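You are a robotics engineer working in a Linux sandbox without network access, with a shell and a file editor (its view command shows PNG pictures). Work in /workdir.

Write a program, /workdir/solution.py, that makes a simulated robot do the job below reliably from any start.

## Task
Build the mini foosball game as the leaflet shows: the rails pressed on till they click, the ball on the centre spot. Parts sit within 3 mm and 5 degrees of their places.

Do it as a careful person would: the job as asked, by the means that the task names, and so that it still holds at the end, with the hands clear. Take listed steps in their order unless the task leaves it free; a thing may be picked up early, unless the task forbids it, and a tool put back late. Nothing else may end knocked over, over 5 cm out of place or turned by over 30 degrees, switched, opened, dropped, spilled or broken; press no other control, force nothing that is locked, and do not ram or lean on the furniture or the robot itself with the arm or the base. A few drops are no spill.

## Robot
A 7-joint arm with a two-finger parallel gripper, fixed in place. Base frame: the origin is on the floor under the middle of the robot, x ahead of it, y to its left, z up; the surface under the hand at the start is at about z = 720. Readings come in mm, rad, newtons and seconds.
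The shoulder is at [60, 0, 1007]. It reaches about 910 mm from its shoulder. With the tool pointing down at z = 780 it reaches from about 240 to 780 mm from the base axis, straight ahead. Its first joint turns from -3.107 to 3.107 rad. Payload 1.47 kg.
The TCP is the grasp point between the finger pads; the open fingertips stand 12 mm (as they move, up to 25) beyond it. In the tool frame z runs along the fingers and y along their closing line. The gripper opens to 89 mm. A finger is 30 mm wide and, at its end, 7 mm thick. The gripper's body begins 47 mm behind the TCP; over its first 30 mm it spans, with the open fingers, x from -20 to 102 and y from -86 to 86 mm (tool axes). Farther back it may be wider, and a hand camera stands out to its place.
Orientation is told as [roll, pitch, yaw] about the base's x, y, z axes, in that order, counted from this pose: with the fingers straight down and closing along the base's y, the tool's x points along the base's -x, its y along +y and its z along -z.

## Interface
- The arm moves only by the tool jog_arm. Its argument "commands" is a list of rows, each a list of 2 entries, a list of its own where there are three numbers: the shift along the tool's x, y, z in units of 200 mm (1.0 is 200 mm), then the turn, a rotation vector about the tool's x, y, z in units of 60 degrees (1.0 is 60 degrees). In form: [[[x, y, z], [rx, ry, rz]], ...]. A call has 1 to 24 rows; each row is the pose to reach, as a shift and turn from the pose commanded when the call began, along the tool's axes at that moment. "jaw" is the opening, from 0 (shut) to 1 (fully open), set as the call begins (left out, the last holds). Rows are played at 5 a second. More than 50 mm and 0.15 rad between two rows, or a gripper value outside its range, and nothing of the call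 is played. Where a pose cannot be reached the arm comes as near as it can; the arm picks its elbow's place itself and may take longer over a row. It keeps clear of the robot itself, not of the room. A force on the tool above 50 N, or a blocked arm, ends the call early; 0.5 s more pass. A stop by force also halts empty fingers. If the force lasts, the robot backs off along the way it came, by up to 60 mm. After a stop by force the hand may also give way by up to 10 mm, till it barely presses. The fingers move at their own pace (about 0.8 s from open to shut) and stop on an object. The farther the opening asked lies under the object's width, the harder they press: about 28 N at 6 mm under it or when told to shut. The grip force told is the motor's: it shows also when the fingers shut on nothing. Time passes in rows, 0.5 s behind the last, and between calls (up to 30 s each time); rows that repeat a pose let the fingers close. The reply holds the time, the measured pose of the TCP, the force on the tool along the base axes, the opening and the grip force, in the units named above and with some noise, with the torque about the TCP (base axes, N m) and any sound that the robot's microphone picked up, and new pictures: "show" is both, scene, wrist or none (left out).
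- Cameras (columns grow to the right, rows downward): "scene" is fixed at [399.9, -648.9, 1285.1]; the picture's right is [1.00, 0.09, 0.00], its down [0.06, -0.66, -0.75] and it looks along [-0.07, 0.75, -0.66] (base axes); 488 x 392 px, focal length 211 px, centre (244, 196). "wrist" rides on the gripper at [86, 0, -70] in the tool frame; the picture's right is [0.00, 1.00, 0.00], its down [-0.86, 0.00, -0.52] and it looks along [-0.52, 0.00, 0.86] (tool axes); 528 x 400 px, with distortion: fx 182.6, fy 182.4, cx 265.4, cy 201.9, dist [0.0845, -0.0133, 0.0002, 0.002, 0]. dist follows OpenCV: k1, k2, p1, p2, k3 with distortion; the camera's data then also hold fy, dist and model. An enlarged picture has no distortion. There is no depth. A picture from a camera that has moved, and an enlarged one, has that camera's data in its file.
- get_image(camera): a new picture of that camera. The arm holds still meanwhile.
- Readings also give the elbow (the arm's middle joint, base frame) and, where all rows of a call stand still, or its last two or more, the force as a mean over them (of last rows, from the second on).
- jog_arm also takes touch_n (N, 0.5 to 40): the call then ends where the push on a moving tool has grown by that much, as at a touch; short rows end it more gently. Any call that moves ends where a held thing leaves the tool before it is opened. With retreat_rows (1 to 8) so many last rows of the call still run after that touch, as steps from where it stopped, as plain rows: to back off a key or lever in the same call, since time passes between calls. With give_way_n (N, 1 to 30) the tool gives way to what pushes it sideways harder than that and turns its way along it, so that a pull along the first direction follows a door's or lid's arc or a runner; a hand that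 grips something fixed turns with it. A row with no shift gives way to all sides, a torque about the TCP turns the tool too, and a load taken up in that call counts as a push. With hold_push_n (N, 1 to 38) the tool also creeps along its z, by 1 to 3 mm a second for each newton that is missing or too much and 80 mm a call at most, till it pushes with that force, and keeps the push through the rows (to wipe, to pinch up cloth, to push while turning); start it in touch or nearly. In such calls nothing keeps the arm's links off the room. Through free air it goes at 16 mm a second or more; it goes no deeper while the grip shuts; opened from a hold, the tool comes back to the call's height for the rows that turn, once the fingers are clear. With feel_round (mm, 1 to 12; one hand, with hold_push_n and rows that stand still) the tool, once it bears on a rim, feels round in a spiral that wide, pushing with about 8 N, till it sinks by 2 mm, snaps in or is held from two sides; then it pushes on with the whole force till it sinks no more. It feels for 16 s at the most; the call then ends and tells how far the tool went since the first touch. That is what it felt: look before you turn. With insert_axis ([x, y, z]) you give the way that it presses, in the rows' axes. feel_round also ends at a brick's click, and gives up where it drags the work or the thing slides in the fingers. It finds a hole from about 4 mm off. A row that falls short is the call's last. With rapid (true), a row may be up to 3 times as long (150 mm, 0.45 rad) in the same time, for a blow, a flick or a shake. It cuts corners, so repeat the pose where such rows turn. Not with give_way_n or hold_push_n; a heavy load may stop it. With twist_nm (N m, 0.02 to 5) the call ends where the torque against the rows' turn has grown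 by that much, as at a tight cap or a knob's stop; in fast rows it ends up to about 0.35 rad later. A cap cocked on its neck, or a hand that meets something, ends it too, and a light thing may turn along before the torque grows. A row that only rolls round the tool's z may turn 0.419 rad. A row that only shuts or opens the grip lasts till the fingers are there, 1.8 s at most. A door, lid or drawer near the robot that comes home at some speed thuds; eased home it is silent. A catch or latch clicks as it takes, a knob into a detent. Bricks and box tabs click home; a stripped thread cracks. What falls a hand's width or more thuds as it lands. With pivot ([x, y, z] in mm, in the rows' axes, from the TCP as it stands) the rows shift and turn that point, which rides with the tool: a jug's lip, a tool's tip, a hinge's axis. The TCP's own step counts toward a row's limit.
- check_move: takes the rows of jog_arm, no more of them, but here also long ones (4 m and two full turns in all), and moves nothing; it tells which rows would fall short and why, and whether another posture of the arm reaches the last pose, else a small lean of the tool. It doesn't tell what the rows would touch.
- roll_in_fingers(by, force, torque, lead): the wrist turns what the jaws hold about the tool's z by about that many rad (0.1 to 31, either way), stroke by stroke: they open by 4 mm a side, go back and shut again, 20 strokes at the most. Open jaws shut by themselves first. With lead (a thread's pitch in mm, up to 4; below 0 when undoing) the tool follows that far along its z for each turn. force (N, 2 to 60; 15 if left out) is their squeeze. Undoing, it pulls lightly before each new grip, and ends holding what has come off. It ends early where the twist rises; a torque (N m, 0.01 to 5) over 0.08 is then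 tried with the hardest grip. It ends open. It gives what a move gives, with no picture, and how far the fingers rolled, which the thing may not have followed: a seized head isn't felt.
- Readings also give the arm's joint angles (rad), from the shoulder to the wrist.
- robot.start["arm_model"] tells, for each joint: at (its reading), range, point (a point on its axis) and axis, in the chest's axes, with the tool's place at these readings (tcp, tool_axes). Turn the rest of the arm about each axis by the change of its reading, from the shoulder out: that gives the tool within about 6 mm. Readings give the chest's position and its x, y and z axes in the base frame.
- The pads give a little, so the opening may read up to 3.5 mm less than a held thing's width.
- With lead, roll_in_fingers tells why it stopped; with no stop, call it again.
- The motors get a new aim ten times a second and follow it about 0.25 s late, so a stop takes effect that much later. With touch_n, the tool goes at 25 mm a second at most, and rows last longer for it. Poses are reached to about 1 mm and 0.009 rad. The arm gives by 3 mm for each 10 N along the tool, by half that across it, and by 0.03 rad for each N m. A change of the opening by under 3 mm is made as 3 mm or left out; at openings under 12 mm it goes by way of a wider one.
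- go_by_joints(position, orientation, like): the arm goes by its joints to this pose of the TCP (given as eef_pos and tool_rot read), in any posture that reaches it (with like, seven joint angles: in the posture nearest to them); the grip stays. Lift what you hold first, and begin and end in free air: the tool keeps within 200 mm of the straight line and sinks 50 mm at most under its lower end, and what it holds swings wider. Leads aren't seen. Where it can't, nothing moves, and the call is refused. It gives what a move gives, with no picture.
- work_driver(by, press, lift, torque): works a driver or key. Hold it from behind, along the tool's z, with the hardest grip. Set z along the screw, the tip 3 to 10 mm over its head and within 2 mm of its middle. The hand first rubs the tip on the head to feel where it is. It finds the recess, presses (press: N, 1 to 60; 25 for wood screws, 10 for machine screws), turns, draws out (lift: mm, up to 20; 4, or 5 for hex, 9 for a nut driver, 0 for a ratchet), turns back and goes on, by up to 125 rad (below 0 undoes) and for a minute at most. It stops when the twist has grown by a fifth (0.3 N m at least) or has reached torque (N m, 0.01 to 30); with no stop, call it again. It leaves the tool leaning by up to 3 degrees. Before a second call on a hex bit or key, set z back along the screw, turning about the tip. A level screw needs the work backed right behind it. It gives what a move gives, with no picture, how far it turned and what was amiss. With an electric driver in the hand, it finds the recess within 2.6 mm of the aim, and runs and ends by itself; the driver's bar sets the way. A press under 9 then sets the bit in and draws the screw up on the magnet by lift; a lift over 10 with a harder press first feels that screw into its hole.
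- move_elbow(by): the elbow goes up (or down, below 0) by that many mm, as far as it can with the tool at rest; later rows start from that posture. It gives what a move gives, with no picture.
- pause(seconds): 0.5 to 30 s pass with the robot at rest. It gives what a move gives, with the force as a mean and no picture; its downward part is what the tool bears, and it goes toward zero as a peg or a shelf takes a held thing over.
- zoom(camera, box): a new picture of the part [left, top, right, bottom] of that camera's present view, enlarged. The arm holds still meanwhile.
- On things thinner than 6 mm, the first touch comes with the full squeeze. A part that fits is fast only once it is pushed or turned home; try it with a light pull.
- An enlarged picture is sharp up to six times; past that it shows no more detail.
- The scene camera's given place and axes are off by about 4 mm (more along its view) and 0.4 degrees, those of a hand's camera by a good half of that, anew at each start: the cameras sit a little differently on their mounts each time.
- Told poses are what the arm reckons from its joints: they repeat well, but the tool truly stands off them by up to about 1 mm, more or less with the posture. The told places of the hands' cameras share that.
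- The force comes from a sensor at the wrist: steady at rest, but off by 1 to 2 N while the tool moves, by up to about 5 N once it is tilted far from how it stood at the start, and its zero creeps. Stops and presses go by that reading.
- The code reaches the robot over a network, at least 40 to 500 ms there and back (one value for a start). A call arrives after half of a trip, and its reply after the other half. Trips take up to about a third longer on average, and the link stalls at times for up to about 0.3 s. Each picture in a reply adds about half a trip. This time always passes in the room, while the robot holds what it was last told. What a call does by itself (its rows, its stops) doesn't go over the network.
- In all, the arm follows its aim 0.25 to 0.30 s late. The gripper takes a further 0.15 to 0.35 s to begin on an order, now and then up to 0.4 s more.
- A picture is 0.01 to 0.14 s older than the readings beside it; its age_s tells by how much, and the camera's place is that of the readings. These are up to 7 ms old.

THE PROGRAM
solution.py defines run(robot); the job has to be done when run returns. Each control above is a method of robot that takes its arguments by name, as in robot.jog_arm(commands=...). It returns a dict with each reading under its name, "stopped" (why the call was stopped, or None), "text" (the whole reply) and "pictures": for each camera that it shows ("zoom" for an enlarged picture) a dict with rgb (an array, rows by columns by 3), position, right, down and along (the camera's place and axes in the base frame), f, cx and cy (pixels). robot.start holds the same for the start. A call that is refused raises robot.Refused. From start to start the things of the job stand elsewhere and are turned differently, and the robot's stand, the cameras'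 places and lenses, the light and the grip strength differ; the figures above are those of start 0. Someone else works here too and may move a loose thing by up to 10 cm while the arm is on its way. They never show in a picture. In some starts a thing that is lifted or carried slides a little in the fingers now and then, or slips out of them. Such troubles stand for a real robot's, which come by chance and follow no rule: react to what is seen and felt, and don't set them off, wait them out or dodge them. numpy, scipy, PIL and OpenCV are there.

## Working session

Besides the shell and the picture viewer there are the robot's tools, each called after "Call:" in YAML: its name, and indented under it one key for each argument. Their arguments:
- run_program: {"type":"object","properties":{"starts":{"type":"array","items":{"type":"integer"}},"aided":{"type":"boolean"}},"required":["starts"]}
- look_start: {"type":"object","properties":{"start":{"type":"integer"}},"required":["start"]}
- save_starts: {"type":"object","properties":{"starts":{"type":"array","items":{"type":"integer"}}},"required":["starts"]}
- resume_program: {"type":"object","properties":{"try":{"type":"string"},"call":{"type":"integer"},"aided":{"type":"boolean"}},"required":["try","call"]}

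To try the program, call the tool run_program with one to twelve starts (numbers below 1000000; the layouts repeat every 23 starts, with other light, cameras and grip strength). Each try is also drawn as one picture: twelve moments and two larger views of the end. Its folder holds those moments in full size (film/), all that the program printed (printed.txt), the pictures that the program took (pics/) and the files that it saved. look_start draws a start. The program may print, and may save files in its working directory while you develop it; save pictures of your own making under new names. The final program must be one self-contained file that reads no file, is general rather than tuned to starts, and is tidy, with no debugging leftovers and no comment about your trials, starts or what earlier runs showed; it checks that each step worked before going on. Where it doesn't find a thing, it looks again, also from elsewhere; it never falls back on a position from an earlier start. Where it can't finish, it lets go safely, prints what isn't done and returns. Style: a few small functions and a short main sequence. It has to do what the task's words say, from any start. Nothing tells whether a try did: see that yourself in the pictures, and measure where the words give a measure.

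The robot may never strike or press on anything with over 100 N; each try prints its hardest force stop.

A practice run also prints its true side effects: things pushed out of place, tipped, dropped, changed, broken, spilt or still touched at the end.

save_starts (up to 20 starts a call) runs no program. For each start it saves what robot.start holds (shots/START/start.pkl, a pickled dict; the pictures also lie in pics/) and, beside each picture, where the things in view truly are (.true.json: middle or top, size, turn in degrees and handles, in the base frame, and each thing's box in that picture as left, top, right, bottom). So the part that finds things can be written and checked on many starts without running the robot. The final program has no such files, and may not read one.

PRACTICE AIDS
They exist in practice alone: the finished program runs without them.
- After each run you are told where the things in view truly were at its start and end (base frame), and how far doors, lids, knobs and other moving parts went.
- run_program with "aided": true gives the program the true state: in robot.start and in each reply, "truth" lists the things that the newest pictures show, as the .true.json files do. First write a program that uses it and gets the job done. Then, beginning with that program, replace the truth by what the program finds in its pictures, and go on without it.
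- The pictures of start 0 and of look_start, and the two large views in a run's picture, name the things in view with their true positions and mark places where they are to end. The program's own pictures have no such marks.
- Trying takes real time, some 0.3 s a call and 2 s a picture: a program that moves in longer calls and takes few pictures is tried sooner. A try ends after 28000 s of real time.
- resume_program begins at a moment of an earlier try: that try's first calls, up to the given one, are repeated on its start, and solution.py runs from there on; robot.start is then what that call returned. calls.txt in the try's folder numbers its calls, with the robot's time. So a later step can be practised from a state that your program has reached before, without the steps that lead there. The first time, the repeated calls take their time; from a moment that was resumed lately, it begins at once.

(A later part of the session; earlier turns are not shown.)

Call:
run_program:
  starts: [143,144,145,146,147,148,149,150]
  aided: true

```text
start 143: the program ran to its end; ended at 2221 s after 962 calls; force stops 0; side effects: none; picture: runs/029_start143/film.png
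truly, at the start (base frame, mm): game board middle [367.0, 496.0, 732.0], turned -44.0 degrees; corner post middle [121.0, 371.0, 762.0], turned 117.0 degrees; corner post middle [226.0, 272.0, 762.0], turned 112.0 degrees; corner post middle [142.0, 326.0, 762.0], turned 168.0 degrees; corner post middle [320.0, 182.0, 762.0], turned 77.0 degrees; side wall middle [470.0, 299.0, 754.0], turned 42.0 degrees; red goal wall middle [295.0, 314.0, 750.0], turned -62.0 degrees; side wall middle [499.0, 266.0, 754.0], turned 42.0 degrees; blue goal wall middle [141.0, 447.0, 750.0], turned -56.0 degrees; red two-player rod middle [114.0, 692.0, 758.0], turned -44.0 degrees; blue three-player rod middle [105.0, 761.0, 758.0], turned 136.0 degrees; red three-player rod middle [36.0, 767.0, 758.0], turned -44.0 degrees; blue two-player rod middle [183.0, 686.0, 758.0], turned 136.0 degrees; small ball middle [-48.0, 560.0, 734.0], turned -64.0 degrees; long rail middle [543.0, 227.0, 728.0], turned 45.0 degrees; short rail middle [521.0, 81.0, 728.0], turned 43.0 degrees
truly, at the end (base frame, mm): game board middle [335.0, 436.0, 732.0], turned -64.0 degrees; corner post middle [320.0, 265.0, 770.0], turned 26.0 degrees; corner post middle [192.0, 530.0, 770.0], turned 116.0 degrees; corner post middle [350.0, 606.0, 770.0], turned 26.0 degrees; corner post middle [477.0, 341.0, 770.0], turned 26.0 degrees; side wall middle [414.0, 473.0, 774.0], turned 116.0 degrees; red goal wall middle [267.0, 578.0, 774.0], turned 26.0 degrees; side wall middle [256.0, 397.0, 774.0], turned -64.0 degrees; blue goal wall middle [403.0, 294.0, 774.0], turned -154.0 degrees; red two-player rod middle [273.0, 522.0, 776.0], turned -64.0 degrees; blue three-player rod middle [340.0,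 477.0, 776.0], turned 116.0 degrees; red three-player rod middle [331.0, 395.0, 776.0], turned -64.0 degrees; blue two-player rod middle [380.0, 347.0, 777.0], turned 116.0 degrees; small ball middle [-48.0, 560.0, 734.0], turned -64.0 degrees; long rail middle [414.0, 473.0, 804.0], turned 116.0 degrees; short rail middle [271.0, 569.0, 804.0], turned 26.0 degrees
Stopped: the board was not found. Not done: short rail, ball.

start 144: the program ran to its end; ended at 3189 s after 1135 calls; force stops 0; side effects: none; picture: runs/029_start144/film.png
truly, at the start (base frame, mm): game board middle [555.0, 112.0, 732.0], turned 89.0 degrees; corner post middle [276.0, 206.0, 762.0], turned -11.0 degrees; corner post middle [370.0, 304.0, 762.0], turned -47.0 degrees; corner post middle [332.0, 96.0, 762.0], turned 2.0 degrees; corner post middle [305.0, 161.0, 762.0], turned 70.0 degrees; side wall middle [461.0, -122.0, 754.0], turned 3.0 degrees; red goal wall middle [346.0, 8.0, 750.0], turned -145.0 degrees; side wall middle [463.0, -166.0, 754.0], turned 3.0 degrees; blue goal wall middle [410.0, 180.0, 750.0], turned -90.0 degrees; red two-player rod middle [440.0, 428.0, 758.0], turned -94.0 degrees; blue three-player rod middle [487.0, 479.0, 758.0], turned 86.0 degrees; red three-player rod middle [526.0, 574.0, 747.0], turned -78.0 degrees; blue two-player rod middle [479.0, 371.0, 758.0], turned 86.0 degrees; small ball middle [317.0, 551.0, 734.0], turned -96.0 degrees; long rail middle [439.0, -221.0, 728.0], turned 4.0 degrees; short rail middle [444.0, -405.0, 728.0], turned 1.0 degrees
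truly, at the end (base frame, mm): game board middle [497.0, 136.0, 732.0], turned 107.0 degrees; corner post middle [458.0, -30.0, 770.0], turned -72.0 degrees; corner post middle [537.0, 303.0, 770.0], turned -73.0 degrees; corner post middle [370.0, 251.0, 770.0], turned 18.0 degrees; corner post middle [624.0, 22.0, 770.0], turned 17.0 degrees; side wall middle [581.0, 162.0, 774.0], turned 107.0 degrees; red goal wall middle [544.0, -14.0, 774.0], turned -163.0 degrees; side wall middle [414.0, 111.0, 774.0], turned 107.0 degrees; blue goal wall middle [450.0, 287.0, 774.0], turned 17.0 degrees; red two-player rod middle [551.0, 42.0, 776.0], turned 107.0 degrees; blue three-player rod middle [489.0, 97.0, 776.0], turned -73.0 degrees; red three-player rod middle [507.0, 176.0, 776.0], turned 107.0 degrees; blue two-player rod middle [445.0, 230.0, 776.0], turned -73.0 degrees; small ball middle [497.0, 136.0, 753.0], turned -109.0 degrees; long rail middle [581.0, 162.0, 804.0], turned 107.0 degrees; short rail middle [541.0, -4.0, 804.0], turned 17.0 degrees

start 145: the program ran to its end; ended at 1388 s after 540 calls; force stops 0; side effects: minifoos end0 on the floor; minifoos end1 on the floor; picture: runs/029_start145/film.png
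truly, at the start (base frame, mm): game board middle [399.0, 399.0, 732.0], turned -41.0 degrees; corner post middle [150.0, 347.0, 762.0], turned -31.0 degrees; corner post middle [108.0, 381.0, 762.0], turned -24.0 degrees; corner post middle [267.0, 226.0, 762.0], turned -32.0 degrees; corner post middle [398.0, 68.0, 762.0], turned 111.0 degrees; side wall middle [522.0, 212.0, 754.0], turned 44.0 degrees; red goal wall middle [351.0, 228.0, 750.0], turned -47.0 degrees; side wall middle [552.0, 181.0, 754.0], turned 44.0 degrees; blue goal wall middle [205.0, 359.0, 750.0], turned -44.0 degrees; red two-player rod middle [142.0, 535.0, 758.0], turned -45.0 degrees; blue three-player rod middle [134.0, 604.0, 758.0], turned 135.0 degrees; red three-player rod middle [65.0, 611.0, 758.0], turned -45.0 degrees; blue two-player rod middle [210.0, 527.0, 758.0], turned 135.0 degrees; small ball middle [-24.0, 629.0, 734.0], turned -72.0 degrees; long rail middle [578.0, 122.0, 728.0], turned 45.0 degrees; short rail middle [596.0, -18.0, 728.0], turned 57.0 degrees
truly, at the end (base frame, mm): game board middle [283.0, 291.0, 732.0], turned -55.0 degrees; corner post middle [438.0, 220.0, 770.0], turned -145.0 degrees; corner post middle [127.0, 362.0, 770.0], turned -55.0 degrees; corner post middle [271.0, 461.0, 770.0], turned -55.0 degrees; side wall middle [484.0, 461.0, 723.0], turned 139.0 degrees; side wall middle [211.0, 242.0, 774.0], turned 125.0 degrees; red two-player rod middle [142.0, 535.0, 758.0], turned -45.0 degrees; blue three-player rod middle [134.0, 604.0, 758.0], turned 135.0 degrees; red three-player rod middle [65.0, 611.0, 758.0], turned -45.0 degrees; blue two-player rod middle [210.0, 527.0, 758.0], turned 135.0 degrees; small ball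 middle [-24.0, 629.0, 734.0], turned -72.0 degrees; long rail middle [578.0, 122.0, 728.0], turned 45.0 degrees; short rail middle [596.0, -18.0, 728.0], turned 57.0 degrees; long rail middle [632.0, 115.0, 728.0], turned 43.0 degrees; short rail middle [659.0, -54.0, 728.0], turned -155.0 degrees; rod rest middle [138.0, 569.0, 748.0], turned -45.0 degrees
Stopped: it was not found. Not done: side wall, red goal wall, blue goal wall, red 2-player rod, red 3-player rod, blue 3-player rod, blue 2-player rod, long rail, long rail, short rail, short rail, ball.

start 146: the program ran to its end; ended at 3140 s after 1314 calls; force stops 0; side effects: none; picture: runs/029_start146/film.png
truly, at the start (base frame, mm): game board middle [539.0, 102.0, 732.0], turned -89.0 degrees; corner post middle [318.0, 237.0, 762.0], turned 87.0 degrees; corner post middle [297.0, 280.0, 762.0], turned -7.0 degrees; corner post middle [300.0, 110.0, 762.0], turned 79.0 degrees; corner post middle [313.0, 173.0, 762.0], turned -135.0 degrees; side wall middle [463.0, -120.0, 754.0], turned 5.0 degrees; red goal wall middle [343.0, 2.0, 750.0], turned -55.0 degrees; side wall middle [467.0, -164.0, 754.0], turned 5.0 degrees; blue goal wall middle [382.0, 194.0, 750.0], turned -94.0 degrees; red two-player rod middle [461.0, 410.0, 758.0], turned -83.0 degrees; blue three-player rod middle [497.0, 469.0, 758.0], turned 97.0 degrees; red three-player rod middle [540.0, 559.0, 747.0], turned -92.0 degrees; blue two-player rod middle [510.0, 361.0, 758.0], turned 97.0 degrees; small ball middle [306.0, 489.0, 734.0], turned -76.0 degrees; long rail middle [475.0, -229.0, 728.0], turned 1.0 degrees; short rail middle [343.0, -306.0, 728.0], turned -9.0 degrees
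truly, at the end (base frame, mm): game board middle [539.0, 102.0, 732.0], turned -89.0 degrees; corner post middle [623.0, 251.0, 770.0], turned 91.0 degrees; corner post middle [629.0, -43.0, 770.0], turned -89.0 degrees; corner post middle [449.0, 247.0, 770.0], turned 1.0 degrees; corner post middle [455.0, -47.0, 770.0], turned -179.0 degrees; side wall middle [626.0, 103.0, 774.0], turned 91.0 degrees; red goal wall middle [535.0, 259.0, 774.0], turned 1.0 degrees; side wall middle [452.0, 100.0, 774.0], turned 91.0 degrees; blue goal wall middle [542.0, -55.0, 774.0], turned -179.0 degrees; red two-player rod middle [515.0, 206.0, 776.0], turned -89.0 degrees; blue three-player rod middle [560.0, 137.0, 776.0], turned 91.0 degrees; red three-player rod middle [518.0, 66.0, 776.0], turned -89.0 degrees; blue two-player rod middle [563.0, -3.0, 776.0], turned 91.0 degrees; small ball middle [539.0, 102.0, 753.0], turned -135.0 degrees; long rail middle [626.0, 103.0, 804.0], turned 91.0 degrees; short rail middle [542.0, -45.0, 804.0], turned 1.0 degrees

start 147: the program ran to its end; ended at 1359 s after 694 calls; force stops 0; side effects: none; picture: runs/029_start147/film.png
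truly, at the start (base frame, mm): game board middle [505.0, 218.0, 732.0], turned -91.0 degrees; corner post middle [379.0, 457.0, 762.0], turned 48.0 degrees; corner post middle [284.0, 266.0, 762.0], turned -99.0 degrees; corner post middle [273.0, 176.0, 762.0], turned -81.0 degrees; corner post middle [279.0, 103.0, 762.0], turned 177.0 degrees; side wall middle [487.0, -26.0, 754.0], turned -2.0 degrees; red goal wall middle [362.0, 98.0, 750.0], turned -93.0 degrees; side wall middle [486.0, -70.0, 754.0], turned -2.0 degrees; blue goal wall middle [361.0, 325.0, 750.0], turned -92.0 degrees; red two-player rod middle [512.0, 521.0, 758.0], turned -89.0 degrees; blue three-player rod middle [555.0, 576.0, 758.0], turned 91.0 degrees; red three-player rod middle [511.0, 629.0, 758.0], turned -89.0 degrees; blue two-player rod middle [556.0, 468.0, 758.0], turned 91.0 degrees; small ball middle [316.0, 646.0, 734.0], turned -56.0 degrees; long rail middle [477.0, -119.0, 728.0], turned 0.0 degrees; short rail middle [357.0, -209.0, 728.0], turned -6.0 degrees
truly, at the end (base frame, mm): game board middle [505.0, 218.0, 732.0], turned -91.0 degrees; corner post middle [416.0, 71.0, 770.0], turned -1.0 degrees; corner post middle [419.0, 366.0, 770.0], turned -91.0 degrees; corner post middle [593.0, 364.0, 770.0], turned -91.0 degrees; corner post middle [591.0, 70.0, 770.0], turned 180.0 degrees; side wall middle [592.0, 216.0, 774.0], turned 90.0 degrees; red goal wall middle [506.0, 375.0, 774.0], turned -1.0 degrees; side wall middle [418.0, 219.0, 774.0], turned 89.0 degrees; blue goal wall middle [503.0, 60.0, 774.0], turned 179.0 degrees; red two-player rod middle [485.0, 323.0, 776.0], turned -91.0 degrees; blue three-player rod middle [528.0, 252.0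, 776.0], turned 89.0 degrees; red three-player rod middle [483.0, 183.0, 776.0], turned -91.0 degrees; blue two-player rod middle [526.0, 112.0, 776.0], turned 89.0 degrees; small ball middle [316.0, 646.0, 734.0], turned -56.0 degrees; long rail middle [478.0, -119.0, 728.0], turned 0.0 degrees; short rail middle [592.0, 274.0, 804.0], turned 90.0 degrees
Stopped: it does not click. Not done: long rail, short rail, short rail, ball.

start 148: the program ran to its end; ended at 2266 s after 994 calls; force stops 0; side effects: none; picture: runs/029_start148/film.png
truly, at the start (base frame, mm): game board middle [408.0, 461.0, 732.0], turned -46.0 degrees; corner post middle [103.0, 774.0, 762.0], turned -138.0 degrees; corner post middle [233.0, 334.0, 762.0], turned -146.0 degrees; corner post middle [290.0, 272.0, 762.0], turned -159.0 degrees; corner post middle [156.0, 389.0, 762.0], turned -70.0 degrees; side wall middle [534.0, 296.0, 754.0], turned 45.0 degrees; red goal wall middle [359.0, 296.0, 750.0], turned -45.0 degrees; side wall middle [565.0, 265.0, 754.0], turned 45.0 degrees; blue goal wall middle [241.0, 428.0, 750.0], turned -43.0 degrees; red two-player rod middle [-27.0, 745.0, 747.0], turned 132.0 degrees; blue three-player rod middle [174.0, 693.0, 758.0], turned 135.0 degrees; red three-player rod middle [105.0, 700.0, 758.0], turned -45.0 degrees; blue two-player rod middle [250.0, 616.0, 758.0], turned 135.0 degrees; small ball middle [-57.0, 628.0, 734.0], turned -39.0 degrees; long rail middle [567.0, 199.0, 728.0], turned 41.0 degrees; short rail middle [677.0, 142.0, 728.0], turned 59.0 degrees
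truly, at the end (base frame, mm): game board middle [408.0, 461.0, 732.0], turned -46.0 degrees; corner post middle [573.0, 414.0, 770.0], turned 134.0 degrees; corner post middle [244.0, 507.0, 770.0], turned -136.0 degrees; corner post middle [370.0, 628.0, 770.0], turned -136.0 degrees; corner post middle [446.0, 294.0, 770.0], turned -46.0 degrees; side wall middle [472.0, 521.0, 774.0], turned 134.0 degrees; red goal wall middle [299.0, 575.0, 774.0], turned 44.0 degrees; side wall middle [345.0, 400.0, 774.0], turned 134.0 degrees; blue goal wall middle [517.0, 346.0, 774.0], turned -136.0 degrees; red two-player rod middle [320.0, 521.0, 776.0], turned -46.0 degrees; blue three-player rod middle [400.0, 501.0, 776.0], turned 134.0 degrees; red three-player rod middle [418.0, 421.0, 776.0], turned -46.0 degrees; blue two-player rod middle [496.0, 400.0, 776.0], turned 134.0 degrees; small ball middle [408.0, 461.0, 753.0], turned -85.0 degrees; long rail middle [472.0, 521.0, 804.0], turned 134.0 degrees; short rail middle [510.0, 354.0, 804.0], turned 44.0 degrees

start 149: the program ran to its end; ended at 1746 s after 861 calls; force stops 0; side effects: none; picture: runs/029_start149/film.png
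truly, at the start (base frame, mm): game board middle [560.0, 202.0, 732.0], turned -90.0 degrees; corner post middle [289.0, 182.0, 762.0], turned -114.0 degrees; corner post middle [338.0, 229.0, 762.0], turned -125.0 degrees; corner post middle [297.0, 54.0, 762.0], turned 16.0 degrees; corner post middle [292.0, -28.0, 762.0], turned -71.0 degrees; side wall middle [471.0, -33.0, 754.0], turned 0.0 degrees; red goal wall middle [371.0, 97.0, 750.0], turned -75.0 degrees; side wall middle [471.0, -77.0, 754.0], turned 0.0 degrees; blue goal wall middle [413.0, 285.0, 750.0], turned -88.0 degrees; red two-player rod middle [429.0, 478.0, 758.0], turned -90.0 degrees; blue three-player rod middle [472.0, 532.0, 758.0], turned 90.0 degrees; red three-player rod middle [429.0, 586.0, 758.0], turned -90.0 degrees; blue two-player rod middle [472.0, 424.0, 758.0], turned 90.0 degrees; small ball middle [349.0, 660.0, 734.0], turned -106.0 degrees; long rail middle [425.0, -116.0, 728.0], turned 0.0 degrees; short rail middle [301.0, -231.0, 728.0], turned 102.0 degrees
truly, at the end (base frame, mm): game board middle [561.0, 202.0, 732.0], turned -90.0 degrees; corner post middle [474.0, 350.0, 770.0], turned -90.0 degrees; corner post middle [648.0, 55.0, 770.0], turned 180.0 degrees; corner post middle [473.0, 55.0, 770.0], turned 0.0 degrees; corner post middle [648.0, 350.0, 770.0], turned 0.0 degrees; side wall middle [647.0, 202.0, 774.0], turned 90.0 degrees; red goal wall middle [561.0, 360.0, 774.0], turned 0.0 degrees; side wall middle [474.0, 202.0, 774.0], turned 90.0 degrees; blue goal wall middle [561.0, 45.0, 774.0], turned 180.0 degrees; red two-player rod middle [539.0, 307.0, 776.0], turned -90.0 degrees; blue three-player rod middle [582.0, 237.0,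 776.0], turned 90.0 degrees; red three-player rod middle [539.0, 166.0, 776.0], turned -90.0 degrees; blue two-player rod middle [582.0, 97.0, 776.0], turned 90.0 degrees; small ball middle [561.0, 202.0, 753.0], turned -105.0 degrees; long rail middle [647.0, 202.0, 804.0], turned 90.0 degrees; short rail middle [561.0, 55.0, 804.0], turned 180.0 degrees

start 150: the program ran to its end; ended at 1447 s after 760 calls; force stops 0; side effects: none; picture: runs/029_start150/film.png
truly, at the start (base frame, mm): game board middle [487.0, 548.0, 732.0], turned -50.0 degrees; corner post middle [271.0, 464.0, 762.0], turned -77.0 degrees; corner post middle [409.0, 291.0, 762.0], turned -134.0 degrees; corner post middle [304.0, 410.0, 762.0], turned -170.0 degrees; corner post middle [387.0, 336.0, 762.0], turned 96.0 degrees; side wall middle [610.0, 360.0, 754.0], turned 48.0 degrees; red goal wall middle [422.0, 384.0, 750.0], turned -38.0 degrees; side wall middle [642.0, 331.0, 754.0], turned 48.0 degrees; blue goal wall middle [293.0, 516.0, 750.0], turned -45.0 degrees; red two-player rod middle [212.0, 676.0, 758.0], turned -45.0 degrees; blue three-player rod middle [205.0, 745.0, 758.0], turned 135.0 degrees; red three-player rod middle [93.0, 744.0, 747.0], turned 133.0 degrees; blue two-player rod middle [281.0, 669.0, 758.0], turned 135.0 degrees; small ball middle [-4.0, 721.0, 734.0], turned -60.0 degrees; long rail middle [722.0, 339.0, 728.0], turned 48.0 degrees; short rail middle [739.0, 208.0, 728.0], turned 49.0 degrees
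truly, at the end (base frame, mm): game board middle [439.0, 491.0, 732.0], turned -50.0 degrees; corner post middle [600.0, 435.0, 770.0], turned -50.0 degrees; corner post middle [467.0, 322.0, 770.0], turned -140.0 degrees; corner post middle [410.0, 659.0, 770.0], turned -140.0 degrees; corner post middle [277.0, 546.0, 770.0], turned 130.0 degrees; side wall middle [505.0, 547.0, 774.0], turned 130.0 degrees; red goal wall middle [336.0, 610.0, 774.0], turned 40.0 degrees; side wall middle [372.0, 434.0, 774.0], turned 130.0 degrees; blue goal wall middle [540.0, 370.0, 774.0], turned -140.0 degrees; red two-player rod middle [355.0, 558.0, 776.0], turned -50.0 degrees; blue three-player rod middle [433.0, 532.0, 776.0], turned 131.0 degrees; red three-player rod middle [446.0, 451.0, 776.0], turned -50.0 degrees; blue two-player rod middle [524.0, 425.0, 776.0], turned 130.0 degrees; small ball middle [439.0, 491.0, 753.0], turned -49.0 degrees; long rail middle [505.0, 547.0, 804.0], turned 130.0 degrees; short rail middle [533.0, 378.0, 804.0], turned 40.0 degrees
```

```bash
cd /workdir && ls && wc -l src/*.py && cat sm2.sh lg.sh build.sh
```

```text
__pycache__
build.sh
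dbg
ed.py
fits.pkl
lg.sh
log.txt
pics
runs
shots
sm.sh
sm2.sh
solution.py
src
src_019
src_023
src_024b
src_025
src_026
src_027
src_028
src_029
start0
tmp
tr.sh
  116 src/10_head.py
  235 src/20_shapes.py
  169 src/30_arm.py
  138 src/40_see.py
   84 src/45_fit.py
  155 src/50_find.py
  196 src/60_world.py
  281 src/70_hand.py
  101 src/90_run.py
 1475 total
#!/bin/bash
# sm2.sh run [from] [to]: recovery story
r=$(basename $1); awk -F'[][ ]' -v a=${2:-0} -v b=${3:-99999} '$2>=a && $2<=b' /workdir/runs/$r/log.txt | grep -E 'WILL|DROPPED|TROUBLE|heard: [^s]|SURVEY|NOT SEATED|SET_DOWN|DRAG|CLEARING|REVIEW|STRAYS|IDENTIFY|TRUE|FALLEN|END|Error|Refused|left the tool|out of reach' | grep -v 'by the harness' | sed -E 's/\. jog_arm [0-9]+ (\{[^}]*\})? *(\([^)]*\)).* (heard|stopped)/\2 \3/; s/\. jog_arm.*out of reach.*/short/; s/  */ /g; s/-0\.0+\b/0/g; s/\b0\.0+\b/0/g' | cut -c1-${W:-170}
#!/bin/bash
# lg.sh run from to : the log's calls in that range
awk -F'[][ ]' -v a=$2 -v b=$3 '$2>=a && $2<=b' /workdir/runs/$1/log.txt | sed 's/ J3.7 ([^)]*)//; s/jog_arm //; s/  */ /g' | cut -c1-${4:-190}
#!/bin/bash
cd /workdir; cat src/[0-9]*.py "$@" > solution.py; python3 -m py_compile solution.py
```

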